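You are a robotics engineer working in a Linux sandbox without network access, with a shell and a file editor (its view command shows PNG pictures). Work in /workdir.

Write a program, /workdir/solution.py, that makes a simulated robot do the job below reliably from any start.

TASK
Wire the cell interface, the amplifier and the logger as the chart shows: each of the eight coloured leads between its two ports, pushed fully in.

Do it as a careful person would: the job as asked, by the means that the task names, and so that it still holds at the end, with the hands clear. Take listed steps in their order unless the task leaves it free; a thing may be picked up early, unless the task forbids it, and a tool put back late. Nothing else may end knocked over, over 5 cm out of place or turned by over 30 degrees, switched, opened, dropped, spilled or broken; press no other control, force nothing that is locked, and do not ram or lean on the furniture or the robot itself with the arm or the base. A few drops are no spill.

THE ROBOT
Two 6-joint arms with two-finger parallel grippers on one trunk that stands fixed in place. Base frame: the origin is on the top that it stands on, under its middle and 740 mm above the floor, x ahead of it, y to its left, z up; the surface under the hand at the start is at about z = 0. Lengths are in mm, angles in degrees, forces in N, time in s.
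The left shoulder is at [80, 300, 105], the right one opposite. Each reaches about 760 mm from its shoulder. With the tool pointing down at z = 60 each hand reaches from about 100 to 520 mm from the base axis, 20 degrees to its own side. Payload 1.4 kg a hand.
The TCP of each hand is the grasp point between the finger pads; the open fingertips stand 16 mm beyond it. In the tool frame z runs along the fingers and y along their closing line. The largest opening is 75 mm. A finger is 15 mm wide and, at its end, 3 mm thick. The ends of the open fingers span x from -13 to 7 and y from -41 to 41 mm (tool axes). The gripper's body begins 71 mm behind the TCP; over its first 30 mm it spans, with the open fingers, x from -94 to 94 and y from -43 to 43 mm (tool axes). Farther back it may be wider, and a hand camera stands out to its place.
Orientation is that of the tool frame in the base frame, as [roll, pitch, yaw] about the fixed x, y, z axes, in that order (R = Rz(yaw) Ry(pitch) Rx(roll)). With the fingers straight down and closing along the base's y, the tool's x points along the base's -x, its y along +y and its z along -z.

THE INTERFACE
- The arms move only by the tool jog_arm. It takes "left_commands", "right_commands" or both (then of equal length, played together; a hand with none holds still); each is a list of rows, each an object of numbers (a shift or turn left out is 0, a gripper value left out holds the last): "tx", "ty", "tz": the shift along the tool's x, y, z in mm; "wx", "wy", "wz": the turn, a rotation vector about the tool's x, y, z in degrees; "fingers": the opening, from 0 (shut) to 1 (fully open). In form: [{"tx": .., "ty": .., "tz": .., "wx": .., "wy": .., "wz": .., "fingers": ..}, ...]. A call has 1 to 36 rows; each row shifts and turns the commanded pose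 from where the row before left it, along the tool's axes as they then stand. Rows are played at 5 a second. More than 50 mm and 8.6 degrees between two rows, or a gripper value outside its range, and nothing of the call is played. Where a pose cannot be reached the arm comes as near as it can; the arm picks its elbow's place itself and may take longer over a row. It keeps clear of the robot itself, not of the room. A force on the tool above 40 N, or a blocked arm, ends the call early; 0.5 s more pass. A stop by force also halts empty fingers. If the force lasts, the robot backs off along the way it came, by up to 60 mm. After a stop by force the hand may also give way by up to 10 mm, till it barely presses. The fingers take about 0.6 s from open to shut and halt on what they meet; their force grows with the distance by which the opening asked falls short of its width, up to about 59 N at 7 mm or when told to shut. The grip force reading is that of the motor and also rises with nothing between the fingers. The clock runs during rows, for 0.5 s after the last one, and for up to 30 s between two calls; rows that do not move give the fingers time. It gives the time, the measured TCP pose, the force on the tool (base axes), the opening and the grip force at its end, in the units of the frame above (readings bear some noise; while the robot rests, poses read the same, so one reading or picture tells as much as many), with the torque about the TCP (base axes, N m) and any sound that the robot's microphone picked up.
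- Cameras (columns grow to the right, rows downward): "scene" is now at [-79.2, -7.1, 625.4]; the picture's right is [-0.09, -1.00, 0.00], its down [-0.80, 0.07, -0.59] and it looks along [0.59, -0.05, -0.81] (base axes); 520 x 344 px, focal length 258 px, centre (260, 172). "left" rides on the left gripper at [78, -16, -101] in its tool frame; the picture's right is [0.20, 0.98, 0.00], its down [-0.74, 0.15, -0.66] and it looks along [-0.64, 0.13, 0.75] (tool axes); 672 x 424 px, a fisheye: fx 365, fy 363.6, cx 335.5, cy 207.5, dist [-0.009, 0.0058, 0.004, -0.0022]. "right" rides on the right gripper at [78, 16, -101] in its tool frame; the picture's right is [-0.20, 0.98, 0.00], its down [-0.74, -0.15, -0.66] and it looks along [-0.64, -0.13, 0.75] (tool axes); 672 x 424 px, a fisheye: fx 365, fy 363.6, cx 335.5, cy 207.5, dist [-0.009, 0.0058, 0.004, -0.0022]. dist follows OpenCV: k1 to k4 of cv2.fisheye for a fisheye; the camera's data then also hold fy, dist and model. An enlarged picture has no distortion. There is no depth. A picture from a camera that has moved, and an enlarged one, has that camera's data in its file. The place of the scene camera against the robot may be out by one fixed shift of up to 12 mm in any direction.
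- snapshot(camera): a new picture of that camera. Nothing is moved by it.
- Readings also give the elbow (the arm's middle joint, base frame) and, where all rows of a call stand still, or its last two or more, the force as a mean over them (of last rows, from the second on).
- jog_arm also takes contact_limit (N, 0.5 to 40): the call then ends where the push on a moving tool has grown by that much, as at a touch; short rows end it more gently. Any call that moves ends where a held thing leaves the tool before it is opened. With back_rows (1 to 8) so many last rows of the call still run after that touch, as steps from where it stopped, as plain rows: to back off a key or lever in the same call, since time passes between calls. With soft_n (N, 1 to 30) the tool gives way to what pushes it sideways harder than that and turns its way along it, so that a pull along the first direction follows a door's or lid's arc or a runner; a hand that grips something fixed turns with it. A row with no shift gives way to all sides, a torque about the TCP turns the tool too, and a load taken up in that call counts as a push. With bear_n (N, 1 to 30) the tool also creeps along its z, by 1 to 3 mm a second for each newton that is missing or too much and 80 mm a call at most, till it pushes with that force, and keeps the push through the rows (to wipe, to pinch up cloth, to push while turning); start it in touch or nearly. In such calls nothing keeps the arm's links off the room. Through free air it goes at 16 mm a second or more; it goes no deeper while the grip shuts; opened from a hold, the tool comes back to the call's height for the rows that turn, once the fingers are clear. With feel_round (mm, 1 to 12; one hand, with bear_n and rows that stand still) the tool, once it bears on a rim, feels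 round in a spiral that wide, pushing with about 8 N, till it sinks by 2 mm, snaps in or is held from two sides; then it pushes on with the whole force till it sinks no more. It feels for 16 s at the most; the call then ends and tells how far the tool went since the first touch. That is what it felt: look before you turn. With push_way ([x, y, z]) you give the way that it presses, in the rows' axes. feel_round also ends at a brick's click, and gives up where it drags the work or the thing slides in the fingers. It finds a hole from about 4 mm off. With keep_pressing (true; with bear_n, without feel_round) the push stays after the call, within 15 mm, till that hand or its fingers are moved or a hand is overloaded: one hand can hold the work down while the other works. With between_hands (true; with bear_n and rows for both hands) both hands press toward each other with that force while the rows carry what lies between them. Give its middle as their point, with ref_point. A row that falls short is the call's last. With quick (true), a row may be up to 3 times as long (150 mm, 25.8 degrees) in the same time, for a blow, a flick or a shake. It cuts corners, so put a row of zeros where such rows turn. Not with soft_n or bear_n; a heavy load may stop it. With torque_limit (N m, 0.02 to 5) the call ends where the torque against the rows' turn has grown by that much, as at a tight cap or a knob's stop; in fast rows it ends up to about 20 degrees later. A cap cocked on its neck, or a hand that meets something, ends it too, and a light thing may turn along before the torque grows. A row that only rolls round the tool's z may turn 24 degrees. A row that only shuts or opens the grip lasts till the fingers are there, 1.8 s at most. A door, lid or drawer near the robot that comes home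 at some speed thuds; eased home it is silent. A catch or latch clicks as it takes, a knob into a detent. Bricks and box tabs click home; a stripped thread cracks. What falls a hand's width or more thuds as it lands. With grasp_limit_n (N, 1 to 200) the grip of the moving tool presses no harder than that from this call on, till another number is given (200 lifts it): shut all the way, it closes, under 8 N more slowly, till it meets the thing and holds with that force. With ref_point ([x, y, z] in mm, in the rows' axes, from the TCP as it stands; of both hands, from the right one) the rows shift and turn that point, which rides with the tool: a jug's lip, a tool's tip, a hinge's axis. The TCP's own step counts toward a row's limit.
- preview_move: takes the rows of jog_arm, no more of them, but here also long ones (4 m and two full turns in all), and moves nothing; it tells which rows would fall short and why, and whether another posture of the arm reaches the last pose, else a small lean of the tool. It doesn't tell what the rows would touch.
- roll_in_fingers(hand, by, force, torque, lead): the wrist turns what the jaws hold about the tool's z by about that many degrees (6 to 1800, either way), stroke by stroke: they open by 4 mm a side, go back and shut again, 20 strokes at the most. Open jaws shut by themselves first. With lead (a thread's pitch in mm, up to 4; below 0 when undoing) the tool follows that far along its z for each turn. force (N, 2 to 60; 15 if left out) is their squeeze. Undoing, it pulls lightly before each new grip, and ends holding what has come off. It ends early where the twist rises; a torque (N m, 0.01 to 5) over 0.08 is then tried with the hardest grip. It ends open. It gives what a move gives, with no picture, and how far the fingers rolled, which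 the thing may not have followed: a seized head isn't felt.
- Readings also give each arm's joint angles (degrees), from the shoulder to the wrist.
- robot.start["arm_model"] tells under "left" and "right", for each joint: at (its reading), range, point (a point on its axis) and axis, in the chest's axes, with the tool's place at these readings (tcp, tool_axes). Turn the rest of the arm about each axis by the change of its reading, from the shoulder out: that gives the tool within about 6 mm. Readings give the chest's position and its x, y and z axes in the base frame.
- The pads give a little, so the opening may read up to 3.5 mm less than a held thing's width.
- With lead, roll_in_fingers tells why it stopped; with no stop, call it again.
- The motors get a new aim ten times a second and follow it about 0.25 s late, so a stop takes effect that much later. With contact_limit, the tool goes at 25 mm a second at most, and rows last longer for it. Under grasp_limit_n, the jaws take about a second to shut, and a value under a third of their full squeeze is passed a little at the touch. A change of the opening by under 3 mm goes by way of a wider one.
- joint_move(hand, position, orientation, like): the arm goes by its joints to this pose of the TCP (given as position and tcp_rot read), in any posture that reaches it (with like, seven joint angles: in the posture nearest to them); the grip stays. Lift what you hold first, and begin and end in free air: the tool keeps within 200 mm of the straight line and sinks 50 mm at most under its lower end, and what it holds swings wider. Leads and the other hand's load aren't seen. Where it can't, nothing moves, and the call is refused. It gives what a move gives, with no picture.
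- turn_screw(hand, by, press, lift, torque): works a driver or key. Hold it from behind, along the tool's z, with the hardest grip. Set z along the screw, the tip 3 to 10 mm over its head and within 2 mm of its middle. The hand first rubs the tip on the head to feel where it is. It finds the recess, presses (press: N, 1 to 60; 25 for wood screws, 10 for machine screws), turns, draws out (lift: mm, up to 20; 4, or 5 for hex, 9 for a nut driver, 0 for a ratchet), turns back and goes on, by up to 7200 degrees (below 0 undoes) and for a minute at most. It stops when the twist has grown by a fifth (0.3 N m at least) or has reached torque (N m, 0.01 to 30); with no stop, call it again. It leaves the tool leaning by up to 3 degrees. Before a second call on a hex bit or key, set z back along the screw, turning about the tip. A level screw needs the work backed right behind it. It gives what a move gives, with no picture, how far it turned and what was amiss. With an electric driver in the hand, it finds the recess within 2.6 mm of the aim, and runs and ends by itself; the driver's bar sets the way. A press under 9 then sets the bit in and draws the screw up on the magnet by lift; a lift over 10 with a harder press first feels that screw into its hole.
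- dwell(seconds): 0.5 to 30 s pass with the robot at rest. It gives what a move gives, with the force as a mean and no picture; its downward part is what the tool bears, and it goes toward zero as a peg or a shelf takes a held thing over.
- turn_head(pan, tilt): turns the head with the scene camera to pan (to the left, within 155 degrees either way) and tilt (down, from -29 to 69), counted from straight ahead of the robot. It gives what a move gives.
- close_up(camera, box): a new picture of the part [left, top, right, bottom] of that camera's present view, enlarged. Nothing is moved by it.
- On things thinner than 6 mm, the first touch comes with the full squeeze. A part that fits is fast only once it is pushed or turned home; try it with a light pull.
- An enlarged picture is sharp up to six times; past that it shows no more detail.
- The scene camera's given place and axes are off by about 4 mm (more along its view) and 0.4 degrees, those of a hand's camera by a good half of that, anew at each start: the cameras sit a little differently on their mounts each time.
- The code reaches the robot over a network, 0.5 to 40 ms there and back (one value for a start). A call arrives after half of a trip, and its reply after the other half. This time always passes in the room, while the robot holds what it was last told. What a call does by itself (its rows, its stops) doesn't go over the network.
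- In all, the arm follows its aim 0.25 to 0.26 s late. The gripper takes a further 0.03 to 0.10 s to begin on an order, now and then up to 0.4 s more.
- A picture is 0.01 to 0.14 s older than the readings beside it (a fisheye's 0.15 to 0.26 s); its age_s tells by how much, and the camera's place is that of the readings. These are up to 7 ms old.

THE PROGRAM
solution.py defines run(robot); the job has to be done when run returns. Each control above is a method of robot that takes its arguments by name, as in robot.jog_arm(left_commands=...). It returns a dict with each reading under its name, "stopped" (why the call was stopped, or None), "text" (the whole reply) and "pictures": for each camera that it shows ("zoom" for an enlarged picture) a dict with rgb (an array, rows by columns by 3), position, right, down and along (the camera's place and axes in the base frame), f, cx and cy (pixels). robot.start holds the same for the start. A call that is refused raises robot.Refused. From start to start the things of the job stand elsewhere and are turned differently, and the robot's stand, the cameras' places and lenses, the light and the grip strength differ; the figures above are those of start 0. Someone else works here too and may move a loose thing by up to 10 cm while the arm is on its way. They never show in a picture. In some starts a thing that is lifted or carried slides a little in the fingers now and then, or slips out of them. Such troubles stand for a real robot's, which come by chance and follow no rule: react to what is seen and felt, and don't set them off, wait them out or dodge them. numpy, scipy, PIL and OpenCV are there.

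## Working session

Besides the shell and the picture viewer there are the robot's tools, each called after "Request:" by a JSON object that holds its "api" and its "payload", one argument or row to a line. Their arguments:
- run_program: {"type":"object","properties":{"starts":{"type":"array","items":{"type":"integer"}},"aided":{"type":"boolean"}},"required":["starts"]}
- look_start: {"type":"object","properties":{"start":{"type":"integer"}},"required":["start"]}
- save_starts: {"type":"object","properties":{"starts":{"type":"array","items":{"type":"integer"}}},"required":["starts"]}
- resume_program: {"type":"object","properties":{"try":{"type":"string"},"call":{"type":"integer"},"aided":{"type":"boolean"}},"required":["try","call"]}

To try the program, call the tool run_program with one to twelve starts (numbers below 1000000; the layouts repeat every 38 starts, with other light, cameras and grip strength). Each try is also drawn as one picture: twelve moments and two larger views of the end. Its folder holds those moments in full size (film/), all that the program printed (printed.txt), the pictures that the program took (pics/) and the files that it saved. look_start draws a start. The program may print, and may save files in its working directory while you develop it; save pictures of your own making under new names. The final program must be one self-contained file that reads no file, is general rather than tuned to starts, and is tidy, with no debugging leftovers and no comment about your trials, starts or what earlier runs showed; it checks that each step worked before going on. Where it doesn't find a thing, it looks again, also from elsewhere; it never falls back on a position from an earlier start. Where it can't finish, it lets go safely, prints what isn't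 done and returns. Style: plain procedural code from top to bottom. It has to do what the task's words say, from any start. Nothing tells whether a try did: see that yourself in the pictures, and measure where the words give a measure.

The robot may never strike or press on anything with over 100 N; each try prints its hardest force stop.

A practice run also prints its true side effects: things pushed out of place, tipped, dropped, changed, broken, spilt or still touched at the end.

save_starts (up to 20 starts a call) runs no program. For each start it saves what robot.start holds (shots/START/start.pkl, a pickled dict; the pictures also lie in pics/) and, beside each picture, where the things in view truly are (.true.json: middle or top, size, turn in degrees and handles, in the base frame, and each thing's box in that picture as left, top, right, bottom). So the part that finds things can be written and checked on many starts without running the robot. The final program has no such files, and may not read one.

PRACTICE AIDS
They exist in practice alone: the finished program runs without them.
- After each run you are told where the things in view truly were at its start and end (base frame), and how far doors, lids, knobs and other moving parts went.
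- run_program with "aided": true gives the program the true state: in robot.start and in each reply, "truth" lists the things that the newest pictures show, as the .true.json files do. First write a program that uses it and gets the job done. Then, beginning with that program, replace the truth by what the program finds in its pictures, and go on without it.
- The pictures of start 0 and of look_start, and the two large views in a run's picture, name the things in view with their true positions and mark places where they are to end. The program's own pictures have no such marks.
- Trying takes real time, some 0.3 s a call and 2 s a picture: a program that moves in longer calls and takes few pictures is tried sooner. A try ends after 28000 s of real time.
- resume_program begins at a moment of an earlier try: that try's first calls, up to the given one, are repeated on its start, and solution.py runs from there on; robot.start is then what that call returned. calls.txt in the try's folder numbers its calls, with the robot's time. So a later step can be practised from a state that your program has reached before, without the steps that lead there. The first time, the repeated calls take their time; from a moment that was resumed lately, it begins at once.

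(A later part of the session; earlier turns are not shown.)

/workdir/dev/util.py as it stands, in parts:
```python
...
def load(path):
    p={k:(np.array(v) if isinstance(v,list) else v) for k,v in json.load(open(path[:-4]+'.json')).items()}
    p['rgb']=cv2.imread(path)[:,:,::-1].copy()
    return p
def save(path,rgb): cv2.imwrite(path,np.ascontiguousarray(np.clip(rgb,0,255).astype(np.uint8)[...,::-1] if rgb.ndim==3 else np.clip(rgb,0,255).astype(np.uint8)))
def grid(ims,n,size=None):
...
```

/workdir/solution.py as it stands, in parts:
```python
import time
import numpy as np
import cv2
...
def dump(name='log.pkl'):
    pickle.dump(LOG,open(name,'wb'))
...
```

View /workdir/tmp/a.png

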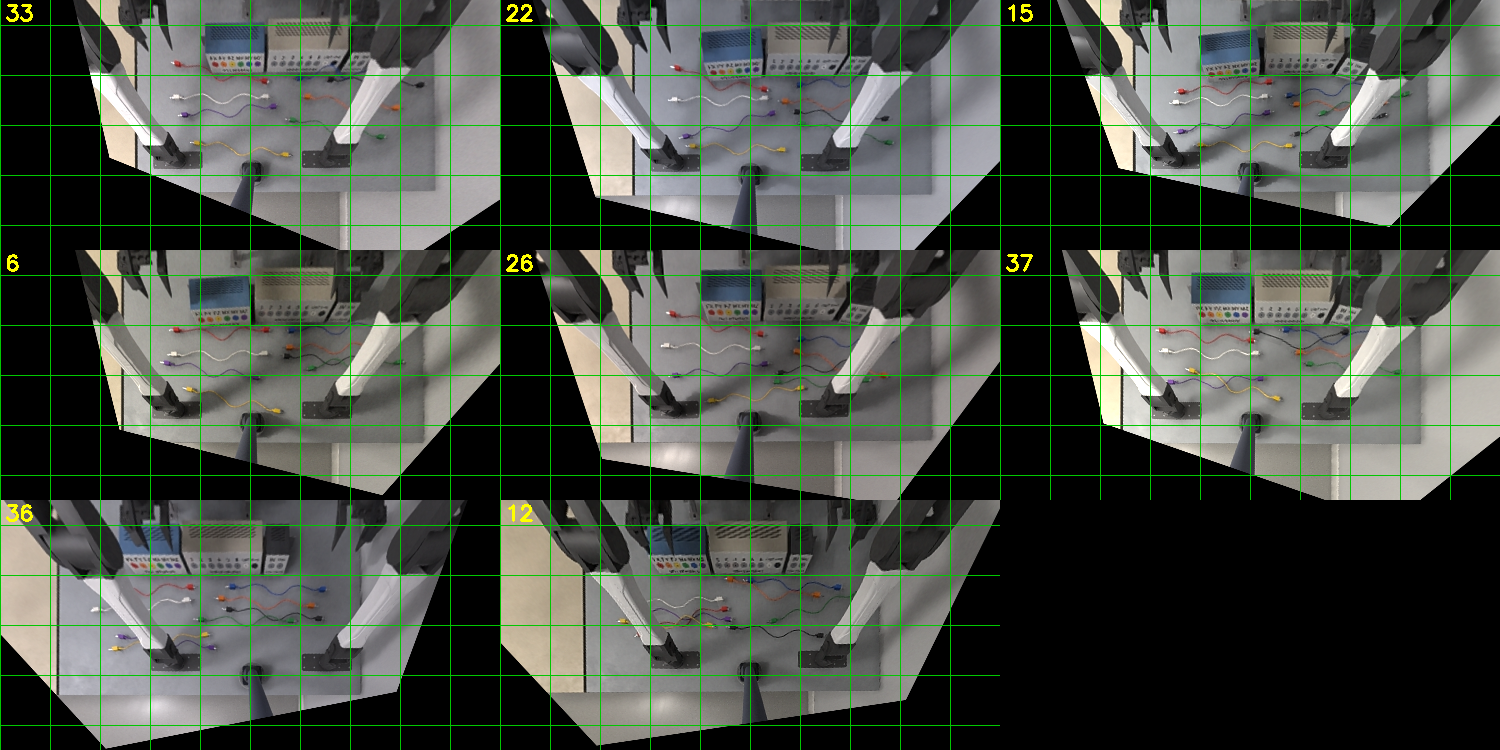

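```bash
cd /workdir; mkdir -p parts data; cat > parts/p1_geometry.py <<'EOF'
import cv2
import numpy as np

# Lengths are in mm, angles in degrees, poses are 4x4 matrices.

# The chart: the two ports of each lead, as (box, place counted from the left).
INTERFACE, AMPLIFIER, LOGGER = 0, 1, 2
CHART = {
    'red': [(INTERFACE, 0), (AMPLIFIER, 1)],      # FX - 2
    'orange': [(INTERFACE, 1), (AMPLIFIER, 0)],   # FY - 1
    'yellow': [(INTERFACE, 2), (AMPLIFIER, 3)],   # FZ - 4
    'green': [(INTERFACE, 3), (AMPLIFIER, 2)],    # MX - 3
    'blue': [(INTERFACE, 4), (AMPLIFIER, 5)],     # MY - 6
    'purple': [(INTERFACE, 5), (AMPLIFIER, 4)],   # MZ - 5
    'white': [(AMPLIFIER, 6), (LOGGER, 0)],       # OUT - IN
    'black': [(AMPLIFIER, 7), (LOGGER, 1)],       # SYNC - TRIG
}

# A box's frame sits in its first port, with x into the box and z up.
PORTS, BOX_HEIGHT, BOX_DEPTH = (6, 8, 2), (80, 90, 80), 115
PITCH, PORT_Z, DISC, PANEL_RIM = 32.0, 40.0, 12.0, 25.0

# A plug's frame sits in the middle of its square body, with x toward the pin.
HALF, TIP, COLLAR, TAIL, CABLE = 7.0, 29.7, 16.0, -21.0, 340.0

# The arms. Joint angles are counted alike for both, from the base to the wrist.
SIDE = {'left': 1, 'right': -1}
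UPPER_ARM, FOREARM, FOREARM_BEND, WRIST = 264.0, 252.24, 13.76, 74.0
WRIST_TO_TCP = np.array([44.2, 0.0, 166.7])
JOINT_LOW = np.array([-140, -84, 12, -84, -82, -114.0])
JOINT_HIGH = np.array([140, 110, 168, 84, 82, 114.0])
PARKED = np.array([0, -55, 90, 65, 0, 0.0])
FULL_OPENING = 75.0


# ---------------------------------------------------------------- geometry

def turn(x=0.0, y=0.0, z=0.0):
    """Rotation matrix of a rotation vector."""
    return cv2.Rodrigues(np.radians([x, y, z]))[0]


def pose(rotation=np.eye(3), place=(0, 0, 0)):
    T = np.eye(4)
    T[:3, :3], T[:3, 3] = rotation, place
    return T


def inverse(T):
    return pose(T[:3, :3].T, -T[:3, :3].T @ T[:3, 3])


def apply(T, points):
    return np.asarray(points) @ T[:3, :3].T + T[:3, 3]


def from_vector(v):
    return pose(turn(*v[3:]), v[:3])


def to_vector(T):
    return np.r_[T[:3, 3], Rotation.from_matrix(T[:3, :3]).as_rotvec(degrees=True)]


def shifted(T, shift):
    return pose(T[:3, :3], T[:3, 3] + shift)


def level_pose(place, heading):
    return pose(turn(z=heading), place)


def heading_of(T):
    return np.degrees(np.arctan2(T[1, 0], T[0, 0]))


def tool_pose(place, heading, lean):
    """Fingers down, their tips leaning forward along the heading, the camera behind."""
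    return pose(turn(z=heading) @ turn(y=180 - lean), place)


def links(hand, q):
    """Shoulder, elbow, end of the forearm, wrist point, and the pose of the tool."""
    angles = np.radians([q[1], q[1] + q[2] - FOREARM_BEND, q[1] + q[2] + q[3]])
    lengths = np.array([UPPER_ARM, FOREARM, WRIST])
    out = np.cumsum(np.r_[20, lengths * np.sin(angles)])
    up = np.cumsum(np.r_[105, lengths * np.cos(angles)])
    swing = turn(z=q[0])
    points = np.c_[out, 0 * out, up] @ swing.T + [60, 300 * SIDE[hand], 0]
    R = swing @ turn(y=q[1] + q[2] + q[3]) @ turn(x=q[4]) @ turn(z=q[5])
    return points, pose(R, points[3] + R @ WRIST_TO_TCP)


def forward(hand, q):
    return links(hand, q)[1]


def joints_for(hand, T):
    """Joint angles for a tool pose; the elbow is straight where the pose is too far off."""
    w = T[:3, 3] - T[:3, :3] @ WRIST_TO_TCP - [60, 300 * SIDE[hand], 105]
    swing = np.degrees(np.arctan2(w[1], w[0]))
    M = turn(z=-swing) @ T[:3, :3]
    pitch = np.arctan2(M[0, 2], M[2, 2]) % (2 * np.pi)
    out, up = np.hypot(w[0], w[1]) - 20 - WRIST * np.sin(pitch), w[2] - WRIST * np.cos(pitch)
    bend = np.arccos(np.clip((out ** 2 + up ** 2 - UPPER_ARM ** 2 - FOREARM ** 2)
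                             / (2 * UPPER_ARM * FOREARM), -1, 1))
    shoulder = np.degrees(np.arctan2(out, up)
                          - np.arctan2(FOREARM * np.sin(bend), UPPER_ARM + FOREARM * np.cos(bend)))
    elbow = np.degrees(bend) + FOREARM_BEND
    return np.array([swing, shoulder, elbow, np.degrees(pitch) - shoulder - elbow,
                     np.degrees(np.arcsin(np.clip(-M[1, 2], -1, 1))),
                     np.degrees(np.arctan2(M[1, 0], M[1, 1]))])


def camera_pose(picture):
    return pose(np.array([picture['right'], picture['down'], picture['along']]).T, picture['position'])


def pixels(picture, points):
    """Where points, given in the camera's frame, show in an enlarged picture."""
    depth = np.maximum(points[..., 2:], 1.0)
    return points[..., :2] / depth * picture['f'] + [picture['cx'], picture['cy']]


def sample(image, at):
    at = np.asarray(at, np.float32)
    return cv2.remap(image, at[..., 0], at[..., 1], cv2.INTER_LINEAR)
EOF
sed -i 's/^import numpy as np$/import numpy as np\nfrom scipy.spatial.transform import Rotation/' parts/p1_geometry.py
cat > dev/e6.py <<'EOF'
import pickle
AIM={}
def read_pose(r,h): return pose(Rotation.from_euler('xyz',r[h+'_tcp_rot'],degrees=True).as_matrix(),r[h+'_position'])
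def row(A,B): return dict(zip(('tx','ty','tz','wx','wy','wz'),map(float,to_vector(inverse(A)@B))))
def both(robot,goals,n):
    cmds={}
    for h,q1 in goals.items():
        q0=joints_for(h,AIM[h])
        Ts=[AIM[h]]+[forward(h,q0+(q1-q0)*k/n) for k in range(1,n+1)]
        cmds[h+'_commands']=[row(a,b) for a,b in zip(Ts,Ts[1:])]+[{'tx':0.}]*2
        AIM[h]=Ts[-1]
    r=robot.jog_arm(**cmds)
    if r['stopped'] or 'reach' in r['text'] or 'short' in r['text']: print(r['text'])
    return r
def run(robot):
    for h in SIDE: AIM[h]=read_pose(robot.start,h)
    both(robot,{h:joints_for(h,tool_pose([380,300*SIDE[h],190],0,20)) for h in SIDE},5)
    s=both(robot,{h:PARKED for h in SIDE},18)
    print(s['left_position'],s['left_joint angles'])
    robot.turn_head(pan=0,tilt=58)
    p=robot.snapshot(camera='scene')['pictures']['scene']
    c=pixels(p,apply(inverse(camera_pose(p)),[[560,0,0],[20,0,0]]))
    zoom=3.5
    w,hh=520/zoom,344/zoom
    tiles=[];truth={}
    y0=(c[0,1]+c[1,1])/2-hh
    for j in range(2):
        for i in range(4):
            x=min(max(i*(520-w)/3,0),520-w); y=y0+j*(hh-2)
            r=robot.close_up(camera='scene',box=[x,y,x+w,y+hh])
            tiles.append(r['pictures']['zoom'])
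            for t in r.get('truth',[]):
                if 'plug' in t['name']: truth[(t['name'],tuple(t['centre']))]=t
    print(c,len(truth),[(t['f'],t['cx'],t['cy']) for t in tiles])
    hands={h:robot.close_up(camera=h,box=[190,60,480,260])['pictures']['zoom'] for h in SIDE}
    pickle.dump(dict(p=p,tiles=tiles,truth=list(truth.values()),hands=hands,s=s),open('survey.pkl','wb'))
EOF
cat parts/p1_geometry.py dev/e6.py > solution.py
```

```text
(no output)
```

Request:
{"api": "run_program", "payload": {
  "starts": [36],
  "aided": true
}}

```text
start 36: the program ran to its end; ended at 8 s after 14 calls; force stops 0; side effects: none; picture: runs/010_start36/film.png
truly, at the start (base frame, mm): yellow lead middle [140.0, 357.0, 4.0]; yellow plug middle [111.0, 537.0, 7.0], turned -132.0 degrees; yellow plug middle [168.0, 177.0, 7.0], turned -30.0 degrees; purple lead middle [139.0, 333.0, 3.0]; purple plug middle [160.0, 514.0, 7.0], turned -85.0 degrees; purple plug middle [116.0, 152.0, 7.0], turned -115.0 degrees; white lead middle [284.0, 429.0, 3.0]; white plug middle [264.0, 611.0, 7.0], turned -63.0 degrees; white plug middle [303.0, 248.0, 7.0], turned -99.0 degrees; red lead middle [352.0, 417.0, 3.0]; red plug middle [347.0, 599.0, 7.0], turned -72.0 degrees; red plug middle [355.0, 234.0, 7.0], turned -108.0 degrees; green lead middle [227.0, 20.0, 4.0]; green plug middle [228.0, 203.0, 7.0], turned -11.0 degrees; green plug middle [223.0, -161.0, 7.0], turned -135.0 degrees; black lead middle [250.0, -89.0, 3.0]
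truly, at the end (base frame, mm): yellow lead middle [140.0, 357.0, 4.0]; yellow plug middle [111.0, 537.0, 7.0], turned -132.0 degrees; yellow plug middle [168.0, 177.0, 7.0], turned -30.0 degrees; purple lead middle [139.0, 333.0, 3.0]; purple plug middle [160.0, 514.0, 7.0], turned -85.0 degrees; purple plug middle [116.0, 152.0, 7.0], turned -115.0 degrees; white lead middle [284.0, 429.0, 3.0]; white plug middle [264.0, 611.0, 7.0], turned -63.0 degrees; white plug middle [303.0, 248.0, 7.0], turned -99.0 degrees; red lead middle [352.0, 417.0, 3.0]; red plug middle [347.0, 599.0, 7.0], turned -72.0 degrees; red plug middle [355.0, 234.0, 7.0], turned -108.0 degrees; green lead middle [227.0, 20.0, 4.0]; green plug middle [228.0, 203.0, 7.0], turned -11.0 degrees; green plug middle [223.0, -161.0, 7.0], turned -135.0 degrees; black lead middle [250.0, -89.0, 3.0]
[186.1, 299.9, 406.3] [-1.0, -54.7, 0.0, 90.1, 64.8, 89.2, 0.0]
[[260.24672807 118.59479373]
 [260.0903732  260.6253284 ]] 10 [(747.5, 909.8, 282.4), (747.5, 476.6, 282.4), (747.5, 43.4, 282.4), (747.5, -389.8, 282.4), (747.5, 909.8, -54.6), (747.5, 476.6, -54.6), (747.5, 43.4, -54.6), (747.5, -389.8, -54.6)]
```

```bash
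cd /workdir && ls -la . parts dev runs | head -100 && cat parts/p1_geometry.py && cat dev/e6.py
```

```text
.:
total 48
drwxr-xr-x 10 agent agent 4096 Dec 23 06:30 .
drwxr-xr-x 22 root  root  4096 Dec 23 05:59 ..
drwxr-xr-x  2 agent agent 4096 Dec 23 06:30 data
drwxr-xr-x  2 agent agent 4096 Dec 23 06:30 dev
drwxr-xr-x  2 agent agent 4096 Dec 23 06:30 parts
drwxr-xr-x  2 agent agent 4096 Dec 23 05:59 pics
drwxr-xr-x 10 agent agent 4096 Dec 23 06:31 runs
drwxr-xr-x 40 agent agent 4096 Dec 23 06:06 shots
-rw-r--r--  1 agent agent 6402 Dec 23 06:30 solution.py
drwxr-xr-x  3 agent agent 4096 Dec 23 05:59 start0
drwxr-xr-x  2 agent agent 4096 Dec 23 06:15 tmp

dev:
total 60
drwxr-xr-x  2 agent agent 4096 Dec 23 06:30 .
drwxr-xr-x 10 agent agent 4096 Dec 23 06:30 ..
-rw-r--r--  1 agent agent  544 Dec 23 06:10 e1.py
-rw-r--r--  1 agent agent 1604 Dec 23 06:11 e2.py
-rw-r--r--  1 agent agent 1113 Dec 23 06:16 e3.py
-rw-r--r--  1 agent agent 1110 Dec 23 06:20 e4.py
-rw-r--r--  1 agent agent 1989 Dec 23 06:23 e5.py
-rw-r--r--  1 agent agent 1748 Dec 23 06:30 e6.py
-rw-r--r--  1 agent agent 2989 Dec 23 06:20 exp_common.py
-rw-r--r--  1 agent agent 3551 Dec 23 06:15 fit0.py
-rw-r--r--  1 agent agent 2160 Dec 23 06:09 kin.py
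-rw-r--r--  1 agent agent  428 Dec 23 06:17 showlog.py
-rw-r--r--  1 agent agent  991 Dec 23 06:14 util.py
-rw-r--r--  1 agent agent 5388 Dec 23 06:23 vis0.py

parts:
total 16
drwxr-xr-x  2 agent agent 4096 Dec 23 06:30 .
drwxr-xr-x 10 agent agent 4096 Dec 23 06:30 ..
-rw-r--r--  1 agent agent 4654 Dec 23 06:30 p1_geometry.py

runs:
total 40
drwxr-xr-x 10 agent agent 4096 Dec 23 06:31 .
drwxr-xr-x 10 agent agent 4096 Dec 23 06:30 ..
drwxr-xr-x  3 agent agent 4096 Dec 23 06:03 002_start1
drwxr-xr-x  4 agent agent 4096 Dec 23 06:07 004_start0
drwxr-xr-x  4 agent agent 4096 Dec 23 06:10 005_start0
drwxr-xr-x  4 agent agent 4096 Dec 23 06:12 006_start0
drwxr-xr-x  4 agent agent 4096 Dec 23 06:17 007_start0
drwxr-xr-x  4 agent agent 4096 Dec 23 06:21 008_start0
drwxr-xr-x  4 agent agent 4096 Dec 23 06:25 009_start0
drwxr-xr-x  4 agent agent 4096 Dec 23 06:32 010_start36
import cv2
import numpy as np
from scipy.spatial.transform import Rotation

# Lengths are in mm, angles in degrees, poses are 4x4 matrices.

# The chart: the two ports of each lead, as (box, place counted from the left).
INTERFACE, AMPLIFIER, LOGGER = 0, 1, 2
CHART = {
    'red': [(INTERFACE, 0), (AMPLIFIER, 1)],      # FX - 2
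    'orange': [(INTERFACE, 1), (AMPLIFIER, 0)],   # FY - 1
    'yellow': [(INTERFACE, 2), (AMPLIFIER, 3)],   # FZ - 4
    'green': [(INTERFACE, 3), (AMPLIFIER, 2)],    # MX - 3
    'blue': [(INTERFACE, 4), (AMPLIFIER, 5)],     # MY - 6
    'purple': [(INTERFACE, 5), (AMPLIFIER, 4)],   # MZ - 5
    'white': [(AMPLIFIER, 6), (LOGGER, 0)],       # OUT - IN
    'black': [(AMPLIFIER, 7), (LOGGER, 1)],       # SYNC - TRIG
}

# A box's frame sits in its first port, with x into the box and z up.
PORTS, BOX_HEIGHT, BOX_DEPTH = (6, 8, 2), (80, 90, 80), 115
PITCH, PORT_Z, DISC, PANEL_RIM = 32.0, 40.0, 12.0, 25.0

# A plug's frame sits in the middle of its square body, with x toward the pin.
HALF, TIP, COLLAR, TAIL, CABLE = 7.0, 29.7, 16.0, -21.0, 340.0

# The arms. Joint angles are counted alike for both, from the base to the wrist.
SIDE = {'left': 1, 'right': -1}
UPPER_ARM, FOREARM, FOREARM_BEND, WRIST = 264.0, 252.24, 13.76, 74.0
WRIST_TO_TCP = np.array([44.2, 0.0, 166.7])
JOINT_LOW = np.array([-140, -84, 12, -84, -82, -114.0])
JOINT_HIGH = np.array([140, 110, 168, 84, 82, 114.0])
PARKED = np.array([0, -55, 90, 65, 0, 0.0])
FULL_OPENING = 75.0


# ---------------------------------------------------------------- geometry

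def turn(x=0.0, y=0.0, z=0.0):
    """Rotation matrix of a rotation vector."""
    return cv2.Rodrigues(np.radians([x, y, z]))[0]


def pose(rotation=np.eye(3), place=(0, 0, 0)):
    T = np.eye(4)
    T[:3, :3], T[:3, 3] = rotation, place
    return T


def inverse(T):
    return pose(T[:3, :3].T, -T[:3, :3].T @ T[:3, 3])


def apply(T, points):
    return np.asarray(points) @ T[:3, :3].T + T[:3, 3]


def from_vector(v):
    return pose(turn(*v[3:]), v[:3])


def to_vector(T):
    return np.r_[T[:3, 3], Rotation.from_matrix(T[:3, :3]).as_rotvec(degrees=True)]


def shifted(T, shift):
    return pose(T[:3, :3], T[:3, 3] + shift)


def level_pose(place, heading):
    return pose(turn(z=heading), place)


def heading_of(T):
    return np.degrees(np.arctan2(T[1, 0], T[0, 0]))


def tool_pose(place, heading, lean):
    """Fingers down, their tips leaning forward along the heading, the camera behind."""
    return pose(turn(z=heading) @ turn(y=180 - lean), place)


def links(hand, q):
    """Shoulder, elbow, end of the forearm, wrist point, and the pose of the tool."""
    angles = np.radians([q[1], q[1] + q[2] - FOREARM_BEND, q[1] + q[2] + q[3]])
    lengths = np.array([UPPER_ARM, FOREARM, WRIST])
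    out = np.cumsum(np.r_[20, lengths * np.sin(angles)])
    up = np.cumsum(np.r_[105, lengths * np.cos(angles)])
    swing = turn(z=q[0])
    points = np.c_[out, 0 * out, up] @ swing.T + [60, 300 * SIDE[hand], 0]
    R = swing @ turn(y=q[1] + q[2] + q[3]) @ turn(x=q[4]) @ turn(z=q[5])
    return points, pose(R, points[3] + R @ WRIST_TO_TCP)


def forward(hand, q):
    return links(hand, q)[1]


def joints_for(hand, T):
    """Joint angles for a tool pose; the elbow is straight where the pose is too far off."""
    w = T[:3, 3] - T[:3, :3] @ WRIST_TO_TCP - [60, 300 * SIDE[hand], 105]
    swing = np.degrees(np.arctan2(w[1], w[0]))
    M = turn(z=-swing) @ T[:3, :3]
    pitch = np.arctan2(M[0, 2], M[2, 2]) % (2 * np.pi)
    out, up = np.hypot(w[0], w[1]) - 20 - WRIST * np.sin(pitch), w[2] - WRIST * np.cos(pitch)
    bend = np.arccos(np.clip((out ** 2 + up ** 2 - UPPER_ARM ** 2 - FOREARM ** 2)
                             / (2 * UPPER_ARM * FOREARM), -1, 1))
    shoulder = np.degrees(np.arctan2(out, up)
                          - np.arctan2(FOREARM * np.sin(bend), UPPER_ARM + FOREARM * np.cos(bend)))
    elbow = np.degrees(bend) + FOREARM_BEND
    return np.array([swing, shoulder, elbow, np.degrees(pitch) - shoulder - elbow,
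                     np.degrees(np.arcsin(np.clip(-M[1, 2], -1, 1))),
                     np.degrees(np.arctan2(M[1, 0], M[1, 1]))])


def camera_pose(picture):
    return pose(np.array([picture['right'], picture['down'], picture['along']]).T, picture['position'])


def pixels(picture, points):
    """Where points, given in the camera's frame, show in an enlarged picture."""
    depth = np.maximum(points[..., 2:], 1.0)
    return points[..., :2] / depth * picture['f'] + [picture['cx'], picture['cy']]


def sample(image, at):
    at = np.asarray(at, np.float32)
    return cv2.remap(image, at[..., 0], at[..., 1], cv2.INTER_LINEAR)
import pickle
AIM={}
def read_pose(r,h): return pose(Rotation.from_euler('xyz',r[h+'_tcp_rot'],degrees=True).as_matrix(),r[h+'_position'])
def row(A,B): return dict(zip(('tx','ty','tz','wx','wy','wz'),map(float,to_vector(inverse(A)@B))))
def both(robot,goals,n):
    cmds={}
    for h,q1 in goals.items():
        q0=joints_for(h,AIM[h])
        Ts=[AIM[h]]+[forward(h,q0+(q1-q0)*k/n) for k in range(1,n+1)]
        cmds[h+'_commands']=[row(a,b) for a,b in zip(Ts,Ts[1:])]+[{'tx':0.}]*2
        AIM[h]=Ts[-1]
    r=robot.jog_arm(**cmds)
    if r['stopped'] or 'reach' in r['text'] or 'short' in r['text']: print(r['text'])
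    return r
def run(robot):
    for h in SIDE: AIM[h]=read_pose(robot.start,h)
    both(robot,{h:joints_for(h,tool_pose([380,300*SIDE[h],190],0,20)) for h in SIDE},5)
    s=both(robot,{h:PARKED for h in SIDE},18)
    print(s['left_position'],s['left_joint angles'])
    robot.turn_head(pan=0,tilt=58)
    p=robot.snapshot(camera='scene')['pictures']['scene']
    c=pixels(p,apply(inverse(camera_pose(p)),[[560,0,0],[20,0,0]]))
    zoom=3.5
    w,hh=520/zoom,344/zoom
    tiles=[];truth={}
    y0=(c[0,1]+c[1,1])/2-hh
    for j in range(2):
        for i in range(4):
            x=min(max(i*(520-w)/3,0),520-w); y=y0+j*(hh-2)
            r=robot.close_up(camera='scene',box=[x,y,x+w,y+hh])
            tiles.append(r['pictures']['zoom'])
            for t in r.get('truth',[]):
                if 'plug' in t['name']: truth[(t['name'],tuple(t['centre']))]=t
    print(c,len(truth),[(t['f'],t['cx'],t['cy']) for t in tiles])
    hands={h:robot.close_up(camera=h,box=[190,60,480,260])['pictures']['zoom'] for h in SIDE}
    pickle.dump(dict(p=p,tiles=tiles,truth=list(truth.values()),hands=hands,s=s),open('survey.pkl','wb'))
```

```bash
cd /workdir && cat dev/vis0.py dev/exp_common.py dev/e4.py dev/e5.py dev/util.py
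```

```text
def cam(p): return frame(np.array([p['right'],p['down'],p['along']]).T,p['position'])
def app(T,P): return np.asarray(P)@T[:3,:3].T+T[:3,3]
def pix(p,Pc): return Pc[...,:2]/Pc[...,2:]*p['f']+[p['cx'],p['cy']]
def twist(x): return frame(Rotation.from_rotvec(x[3:]).as_matrix(),x[:3])
def rectify(p,T,y0,y1,z0,z1,res):
    y,z=np.meshgrid(np.arange(y0,y1,-res),np.arange(z0,z1,-res))
    uv=pix(p,app(T,np.dstack([0*y,y,z]))).astype(np.float32)
    return cv2.remap(p['rgb'],uv[...,0],uv[...,1],cv2.INTER_LINEAR)
def ringscore(im,r):
    g=cv2.GaussianBlur(np.log(im.astype(np.float32)+8),(0,0),1.2)
    gx,gy=cv2.Sobel(g,-1,1,0)/8,cv2.Sobel(g,-1,0,1)/8
    a,b=(gx*gx-gy*gy).sum(2),(2*gx*gy).sum(2)
    m=np.hypot(a,b)+0.02**2
    a,b=a/m,b/m
    n=int(r+4); x,y=np.meshgrid(np.arange(-n,n+1),np.arange(-n,n+1)); d=np.hypot(x,y)+1e-6
    w=np.exp(-(d-r)**2/2); w/=w.sum()
    return cv2.filter2D(a,-1,w*(x*x-y*y)/d**2)+cv2.filter2D(b,-1,w*2*x*y/d**2)
def edgefit(p,T,P,N,ranges,sig=1.0,prior=(.01,.01,.01,10,10,10),thr=0.02):
    g=cv2.GaussianBlur(np.log(p['rgb'].astype(np.float32)+8),(0,0),sig)
    for rg in ranges:
        uv=pix(p,app(T,P)); t=pix(p,app(T,P+0.1*N))-uv; t/=np.linalg.norm(t,axis=1,keepdims=True)
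        n=np.c_[t[:,1],-t[:,0]]
        s=np.arange(-rg-1,rg+1.01,0.5)
        S=(uv[:,None]+s[None,:,None]*n[:,None]).astype(np.float32)
        v=cv2.remap(g,S[...,0],S[...,1],cv2.INTER_LINEAR,borderMode=cv2.BORDER_REPLICATE)
        d=np.linalg.norm(v[:,2:]-v[:,:-2],axis=2); s=s[1:-1]
        k=d[:,1:-1].argmax(1)+1; i=np.arange(len(k))
        a,b,c=d[i,k-1],d[i,k],d[i,k+1]
        off=s[k]+0.25*(a-c)/np.minimum(a-2*b+c,-1e-6)
        ok=(b>thr)&(b>=a)&(b>=c)&(uv>3).all(1)&(uv<np.array(g.shape[1::-1])-3).all(1)
        target=((uv*n).sum(1)+off)[ok]; n=n[ok]; Q=P[ok]
        for it in range(4):
            f=lambda x:(pix(p,app(T@twist(x),Q))*n).sum(1)-target
            r=f(np.zeros(6)); J=np.array([(f(np.eye(6)[j]*1e-5)-r)/1e-5 for j in range(6)]).T
            w=1/(1+(r/max(0.5,rg/4))**2)**2
            H=J.T@(J*w[:,None])+np.diag(prior)
            T=T@twist(-np.linalg.solve(H,J.T@(w*r)))
    return T,(abs(r)<0.7).sum(),np.median(abs(r)),np.sqrt(np.diag(np.linalg.inv(H)))*0.5,r,ok
def rings(n,R,m=48):
    a=np.tile(np.arange(m)*2*np.pi/m,n); k=np.repeat(np.arange(n),m)
    return np.c_[0*a,R*np.cos(a)-32*k,R*np.sin(a)],np.c_[0*a,-np.sin(a),np.cos(a)]
def segs(L,d=0.7):
    P=[];N=[]
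    for a,b in L:
        a,b=np.array(a,float),np.array(b,float); l=np.linalg.norm(b-a); n=max(2,int(l/d))
        P+=[a+(b-a)*(k+.5)/n for k in range(n)]; N+=[(b-a)/l]*n
    return np.array(P),np.array(N)
def square(x,h): 
    c=[(x,h,h),(x,-h,h),(x,-h,-h),(x,h,-h)]
    return [(c[i],c[(i+1)%4]) for i in range(4)]
HELD=segs(square(-10,7)+square(-12,5)+[((10,6,7),(10,-6,7))]*2+[((-10,7*a,7*b),(-12,5*a,5*b)) for a in (1,-1) for b in (1,-1)])
def edge_score(p,Ts,P,N,sig=1.5):
    g=cv2.GaussianBlur(np.log(p['rgb'].astype(np.float32)+8),(0,0),sig)
    gx,gy=cv2.Sobel(g,-1,1,0)/8,cv2.Sobel(g,-1,0,1)/8
    a,b=(gx*gx-gy*gy).sum(2),(2*gx*gy).sum(2); m=np.hypot(a,b)+0.008**2
    ab=np.dstack([a/m,b/m])
    T0=Ts[len(Ts)//2]
    t=pix(p,app(T0,P+0.1*N))-pix(p,app(T0,P)); t/=np.linalg.norm(t,axis=1,keepdims=True)
    w=np.c_[t[:,1]**2-t[:,0]**2,-2*t[:,0]*t[:,1]]
    uv=pix(p,P@Ts[:,:3,:3].transpose(0,2,1)+Ts[:,None,:3,3]).astype(np.float32)
    return np.concatenate([(cv2.remap(ab,u[...,0],u[...,1],cv2.INTER_LINEAR)*w).sum(2).clip(0).mean(1) for u in np.array_split(uv,len(uv)//20000+1)])
def held_fit(p,T0):
    X=np.array(np.meshgrid(np.arange(-6,6.1,2),np.arange(-5,5.1,.4),np.arange(-6,6.1,.3),np.arange(-6,6.1,1.5))).reshape(4,-1).T
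    c=np.array([-10,0,0.]); v=inv(T0)[:3,3]-c; v/=-np.linalg.norm(v)
    R=Rotation.from_euler('y',X[:,3],degrees=True).as_matrix()
    D=np.tile(np.eye(4),(len(X),1,1)); D[:,:3,:3]=R; D[:,:3,3]=c-R@c+X[:,:1]*v+X[:,1:2]*[0,1,0]+X[:,2:3]*[0,0,1]
    Ts=T0@D
    s=edge_score(p,Ts,HELD[0][::2],HELD[1][::2],2.0)
    T=Ts[s.argmax()]
    return edgefit(p,T,*HELD,(4,3,2,2),sig=1.2,thr=0.01,prior=(.01,.01,.01,1e6,10,1e6))+(s.max(),X[s.argmax()])
def draw(im,p,T,P,col=(0,255,0)):
    for u in pix(p,app(T,P)): cv2.circle(im,(int(round(u[0]*4)),int(round(u[1]*4))),3,col,-1,shift=2)
def coarse(p,T,n,R=12.0):
    from scipy.optimize import least_squares
    res=0.5; y0,z0=50,45
    im=rectify(p,T,y0,-32*n-20,z0,-45,res)
    S=np.max([ringscore(im,r/res) for r in (R-1,R,R+1)],0)
    mx=cv2.dilate(S,np.ones((21,21)))
    v,u=np.nonzero((S==mx)&(S>0.35))
    c=np.c_[y0-u*res,z0-v*res]; sc=S[v,u]
    best=None
    for a in c:
        k=np.round(-a[0]/32)
        if k<0 or k>=n: continue
        d=a-[-32*k,0]
        kk=np.round(-(c[:,0]-d[0])/32); e=np.linalg.norm(c-d-np.c_[-32*kk,0*kk],axis=1)
        ok=(kk>=0)&(kk<n)&(e<2+2.2*abs(kk-k))
        s=sc[ok].sum()
        if best is None or s>best[0]: best=(s,kk[ok],c[ok])
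    if best is None: return None,0
    _,kk,c=best
    uv=pix(p,app(T,np.c_[0*kk,c])); P=np.c_[0*kk,-32*kk,0*kk]
    x=least_squares(lambda x:np.r_[(pix(p,app(T@twist(x),P))-uv).ravel()/1.5,x[:3]/10,x[3:]/0.06],np.zeros(6)).x
    return T@twist(x),len(kk)
BOX={'if':(frame(rot('z',6.4),[382.15,231.4,39]),6),'amp':(frame(rot('z',0.2),[415.7,11,39]),8),'log':(frame(rot('z',0.5),[418.3,-274.8,39]),2)}
def vec(T): return np.r_[T[:3,3],Rotation.from_matrix(T[:3,:3]).as_rotvec(degrees=True)]
import pickle
np.set_printoptions(precision=2,suppress=True,linewidth=200)
CMD={}
LOG=[]
def rows_to(hand, A, B, mm=40, deg=7):
    qa,qb=ik(hand,A),ik(hand,B)
    n=1
    while True:
        Ts=[A]+[fk(hand,qa+(qb-qa)*k/n) for k in range(1,n)]+[B]
        rows=[step(a,b) for a,b in zip(Ts,Ts[1:])]
        if all(np.linalg.norm([r['tx'],r['ty'],r['tz']])<mm and np.linalg.norm([r['wx'],r['wy'],r['wz']])<deg for r in rows): return rows
        n+=1
def line_rows(A,B,mm=20,deg=5):
    D=inv(A)@B
    w=Rotation.from_matrix(D[:3,:3]).as_rotvec()
    n=int(max(np.linalg.norm(D[:3,3])/mm,np.degrees(np.linalg.norm(w))/deg))+1
    Ts=[A@frame(Rotation.from_rotvec(w*k/n).as_matrix(),D[:3,3]*k/n) for k in range(n+1)]
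    return [step(a,b) for a,b in zip(Ts,Ts[1:])]
def go(robot,hand,B,fingers=None,line=False,mm=None,rest=1,**kw):
    rows=line_rows(CMD[hand],B,mm or 20) if line else rows_to(hand,CMD[hand],B)
    rows+= [{} for _ in range(rest)]
    rows=[dict(r) if r else {'tx':0.0} for r in rows]
    if fingers is not None:
        for r in rows: r['fingers']=fingers
    for k in range(0,len(rows),36):
        r=robot.jog_arm(**{hand+'_commands':rows[k:k+36]},**kw)
        if r['stopped']: print('STOP',r['stopped']); break
    CMD[hand]=B.copy()
    for k in r:
        if 'reach' in k: print(k,r[k])
    return r
def show(r,hand,tag=''):
    T=tcp(r,hand)
    e=Rotation.from_matrix(T[:3,:3]@CMD[hand][:3,:3].T).as_rotvec(degrees=True)
    print(tag,hand,'t',r['t'],'p',T[:3,3],'err',T[:3,3]-CMD[hand][:3,3],e,'dq',ik(hand,T)-ik(hand,CMD[hand]),'F',r[hand+'_ft_force'],'w',r[hand+'_gripper_width'],r[hand+'_finger_force'])
def init(robot):
    for h in SIDE: CMD[h]=tcp(robot.start,h)
def keep(tag,r,state=None):
    LOG.append((tag,r,state))
def dump(name='log.pkl'):
    pickle.dump(LOG,open(name,'wb'))
def camT(p): return frame(np.array([p['right'],p['down'],p['along']]).T,p['position'])
def mount(robot,h): return inv(tcp(robot.start,h))@camT(robot.start['pictures'][h])
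def zoom_at(robot,h,state,P,half):
    C=tcp(state,h)@mount(robot,h)
    d=(inv(C)@np.r_[P,1])[:3]
    th=np.arctan2(np.hypot(d[0],d[1]),d[2]); u=d[:2]/np.hypot(d[0],d[1])*th*365+[335.5,207.5]
    box=[int(max(0,u[0]-half)),int(max(0,u[1]-half)),int(min(672,u[0]+half)),int(min(424,u[1]+half))]
    return robot.close_up(camera=h,box=box)['pictures']['zoom']
def plugs(r,name):
    return [(t['centre'],t['tilt']) for t in r.get('truth',[]) if t['name']==name+' plug']
def scene_at(robot,P,half):
    p=robot.start['pictures']['scene'] if 'scene' in robot.start['pictures'] else robot.snapshot(camera='scene')['pictures']['scene']
    d=np.array(P)-p['position']
    u,v=p['cx']+p['f']*d@p['right']/(d@p['along']),p['cy']+p['f']*d@p['down']/(d@p['along'])
    return robot.close_up(camera='scene',box=[int(u-half*1.5),int(v-half),int(u+half*1.5),int(v+half)])['pictures']['zoom']
def grasp_pose(body,heading,tilt,g=(0,0,8)):
    T=tool_pose(body,heading,tilt)
    return T@frame(p=-np.array(g,float))
def run(robot):
    init(robot)
    go(robot,'right',tool_pose([280,-300,150],0,10))
    go(robot,'left',tool_pose([280,300,150],0,20))
    h='left'
    body=np.array([351,373.7,7.])
    s=go(robot,h,grasp_pose(body+[0,0,60],86,42),fingers=0.5); show(s,h)
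    s=go(robot,h,grasp_pose(body+[0,0,20],86,42),line=True); show(s,h)
    keep('pre',zoom_at(robot,h,s,body,70),s)
    s=go(robot,h,grasp_pose(body+[0,0,-10],86,42),line=True,mm=3,contact_limit=5); show(s,h)
    CMD[h]=tcp(s,h)
    print(s['text'][:300])
    keep('down',zoom_at(robot,h,s,body,70),s)
    keep('down',scene_at(robot,body+[0,-60,30],40),s)
    s=robot.jog_arm(left_commands=[{'fingers':0.0}]*3); show(s,h,'shut')
    keep('shut',zoom_at(robot,h,s,body,70),s)
    B=CMD[h].copy(); B[2,3]+=60
    s=go(robot,h,B,line=True); show(s,h)
    keep('up',zoom_at(robot,h,s,B[:3,3],70),s)
    s=go(robot,h,grasp_pose([325,222,60],6.4,42)); show(s,h)
    s=go(robot,h,grasp_pose([325,222,44],6.4,42),line=True); show(s,h)
    keep('front',zoom_at(robot,h,s,[345,224,50],110),s)
    r=robot.snapshot(camera='scene'); print(plugs(r,'red'))
    dump()
def run(robot):
    init(robot)
    h='left'
    s=robot.start
    p=robot.snapshot(camera=h)['pictures'][h]
    X=inv(tcp(s,h))@cam(p)
    def look(s):
        return robot.close_up(camera=h,box=[215,60,455,300])['pictures']['zoom']
    p=look(s)
    Tp=held_fit(p,inv(X)@inv(grasp_pose([0,0,0],0,42,(0,0,13))))[0]
    G=X@Tp; print('G',vec(G))
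    B,n=BOX['if']; P,N=rings(n,12.0)
    Tb,m=coarse(p,inv(cam(p))@B,n)
    Tb=edgefit(p,Tb,P,N,(10,6,4,3,2))[0]
    for goal in ((-45,0,-8),(-36,0,0),(-34,0,0),(-33,0,0)):
        W=cam(p)@Tb
        print('plug',vec(inv(Tb)@Tp),'tip',app(inv(Tb)@Tp,[29.7,0,0]))
        want=W@frame(p=goal)@inv(G)
        s=go(robot,h,CMD[h]@inv(tcp(s,h))@want,line=True,mm=4)
        p=look(s)
        Tb,good,med,*_=edgefit(p,inv(cam(p))@W,P,N,(12,8,6,4,3,2),prior=(.01,.01,.01,1e4,1e4,1e4))
        print(good,med,'drift',vec(inv(W)@cam(p)@Tb))
        im=p['rgb'].copy(); draw(im,p,Tb,P); draw(im,p,Tp,HELD[0]); keep(str(goal),{'rgb':im},s)
    print('plug',vec(inv(Tb)@Tp),'tip',app(inv(Tb)@Tp,[29.7,0,0]))
    W=cam(p)@Tb
    for k in range(14):
        C=CMD[h].copy(); C[:3,3]+=2*W[:3,0]
        s=go(robot,h,C,line=True,mm=1)
        p=look(s)
        Tb=edgefit(p,inv(cam(p))@W,P,N,(12,8,6,4,3,2),prior=(.01,.01,.01,1e4,1e4,1e4))[0]
        Tp=edgefit(p,Tp,*HELD,(6,4,3,2,2),sig=1.2,thr=0.01,prior=(.01,.01,.01,1e6,10,1e6))[0]
        print(k,'read',app(inv(W)@tcp(s,h)@G,[29.7,0,0]),'seen',app(inv(Tb)@Tp,[29.7,0,0]),vec(inv(Tb)@Tp)[3:],'slip',vec(inv(G)@X@Tp),'F',s[h+'_ft_force'],[ (k,v) for k,v in s.items() if 'sound' in k or 'hear' in k])
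        if s['stopped']: break
    print(s['text'])
    keep('in',p,s)
    s=robot.jog_arm(left_commands=[{'fingers':0.3}]*3)
    keep('open',look(s),s)
    C=CMD[h].copy(); C[:3,3]+=[-30,0,60]
    s=go(robot,h,C,line=True,mm=10)
    s=go(robot,h,tool_pose([250,420,150],40,20))
    keep('scene',scene_at(robot,[330,200,30],30),s)
    r=robot.snapshot(camera='scene'); print(plugs(r,'red'))
    dump()
import sys,json,pickle,glob
sys.path.insert(0,'/workdir/dev')
import numpy as np, cv2
np.set_printoptions(precision=2,suppress=True,linewidth=200)
def load(path):
    p={k:(np.array(v) if isinstance(v,list) else v) for k,v in json.load(open(path[:-4]+'.json')).items()}
    p['rgb']=cv2.imread(path)[:,:,::-1].copy()
    return p
def save(path,rgb): cv2.imwrite(path,np.ascontiguousarray(np.clip(rgb,0,255).astype(np.uint8)[...,::-1] if rgb.ndim==3 else np.clip(rgb,0,255).astype(np.uint8)))
def grid(ims,n,size=None):
    ims=[np.clip(i,0,255).astype(np.uint8) for i in ims]
    ims=[np.dstack([i]*3) if i.ndim==2 else i for i in ims]
    if size: ims=[cv2.resize(i,None,fx=size/max(i.shape[:2]),fy=size/max(i.shape[:2]),interpolation=cv2.INTER_AREA) for i in ims]
    h=max(i.shape[0] for i in ims); w=max(i.shape[1] for i in ims)
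    out=np.zeros((h*((len(ims)+n-1)//n),w*n,3),np.uint8)
    for k,i in enumerate(ims): out[k//n*h:k//n*h+i.shape[0],k%n*w:k%n*w+i.shape[1]]=i
    return out
```

```bash
cd /workdir && cat > tmp/v.py <<'E'
from util import *
d=pickle.load(open('/workdir/runs/010_start36/survey.pkl','rb'))
save('/workdir/tmp/a.png',grid([t['rgb'] for t in d['tiles']],4))
save('/workdir/tmp/b.png',grid([d['p']['rgb']]+[t['rgb'] for t in d['hands'].values()],3))
print([(t['f'],t['cx'],t['cy'],t['rgb'].shape) for t in d['tiles']])
print(d['truth'])
E
PYTHONPATH=dev python tmp/v.py; ls runs/010_start36 runs/010_start36/*/; cat runs/010_start36/printed.txt | head -30
```

```text
runs/010_start36:
calls.txt
film
film.png
pics
printed.txt
solution.py
survey.pkl

runs/010_start36/film/:
00_0s.png
01_0s.png
02_7s.png
03_7s.png
04_7s.png
05_7s.png
06_8s.png
07_8s.png
08_8s.png
09_8s.png
10_8s.png
11_8s.png

runs/010_start36/pics/:
000_left.json
000_left.png
000_right.json
000_right.png
000_scene.json
000_scene.png
005_scene.json
005_scene.png
006_zoom.json
006_zoom.png
007_zoom.json
007_zoom.png
008_zoom.json
008_zoom.png
009_zoom.json
009_zoom.png
010_zoom.json
010_zoom.png
011_zoom.json
011_zoom.png
012_zoom.json
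012_zoom.png
013_zoom.json
013_zoom.png
014_zoom.json
014_zoom.png
015_zoom.json
015_zoom.png
[186.1, 299.9, 406.3] [-1.0, -54.7, 0.0, 90.1, 64.8, 89.2, 0.0]
[[260.24672807 118.59479373]
 [260.0903732  260.6253284 ]] 10 [(747.5, 909.8, 282.4), (747.5, 476.6, 282.4), (747.5, 43.4, 282.4), (747.5, -389.8, 282.4), (747.5, 909.8, -54.6), (747.5, 476.6, -54.6), (747.5, 43.4, -54.6), (747.5, -389.8, -54.6)]Traceback (most recent call last):
  File "/workdir/tmp/v.py", line 1, in <module>
    from util import *
  File "/workdir/dev/util.py", line 3, in <module>
    import numpy as np, cv2
ModuleNotFoundError: No module named 'cv2'
```

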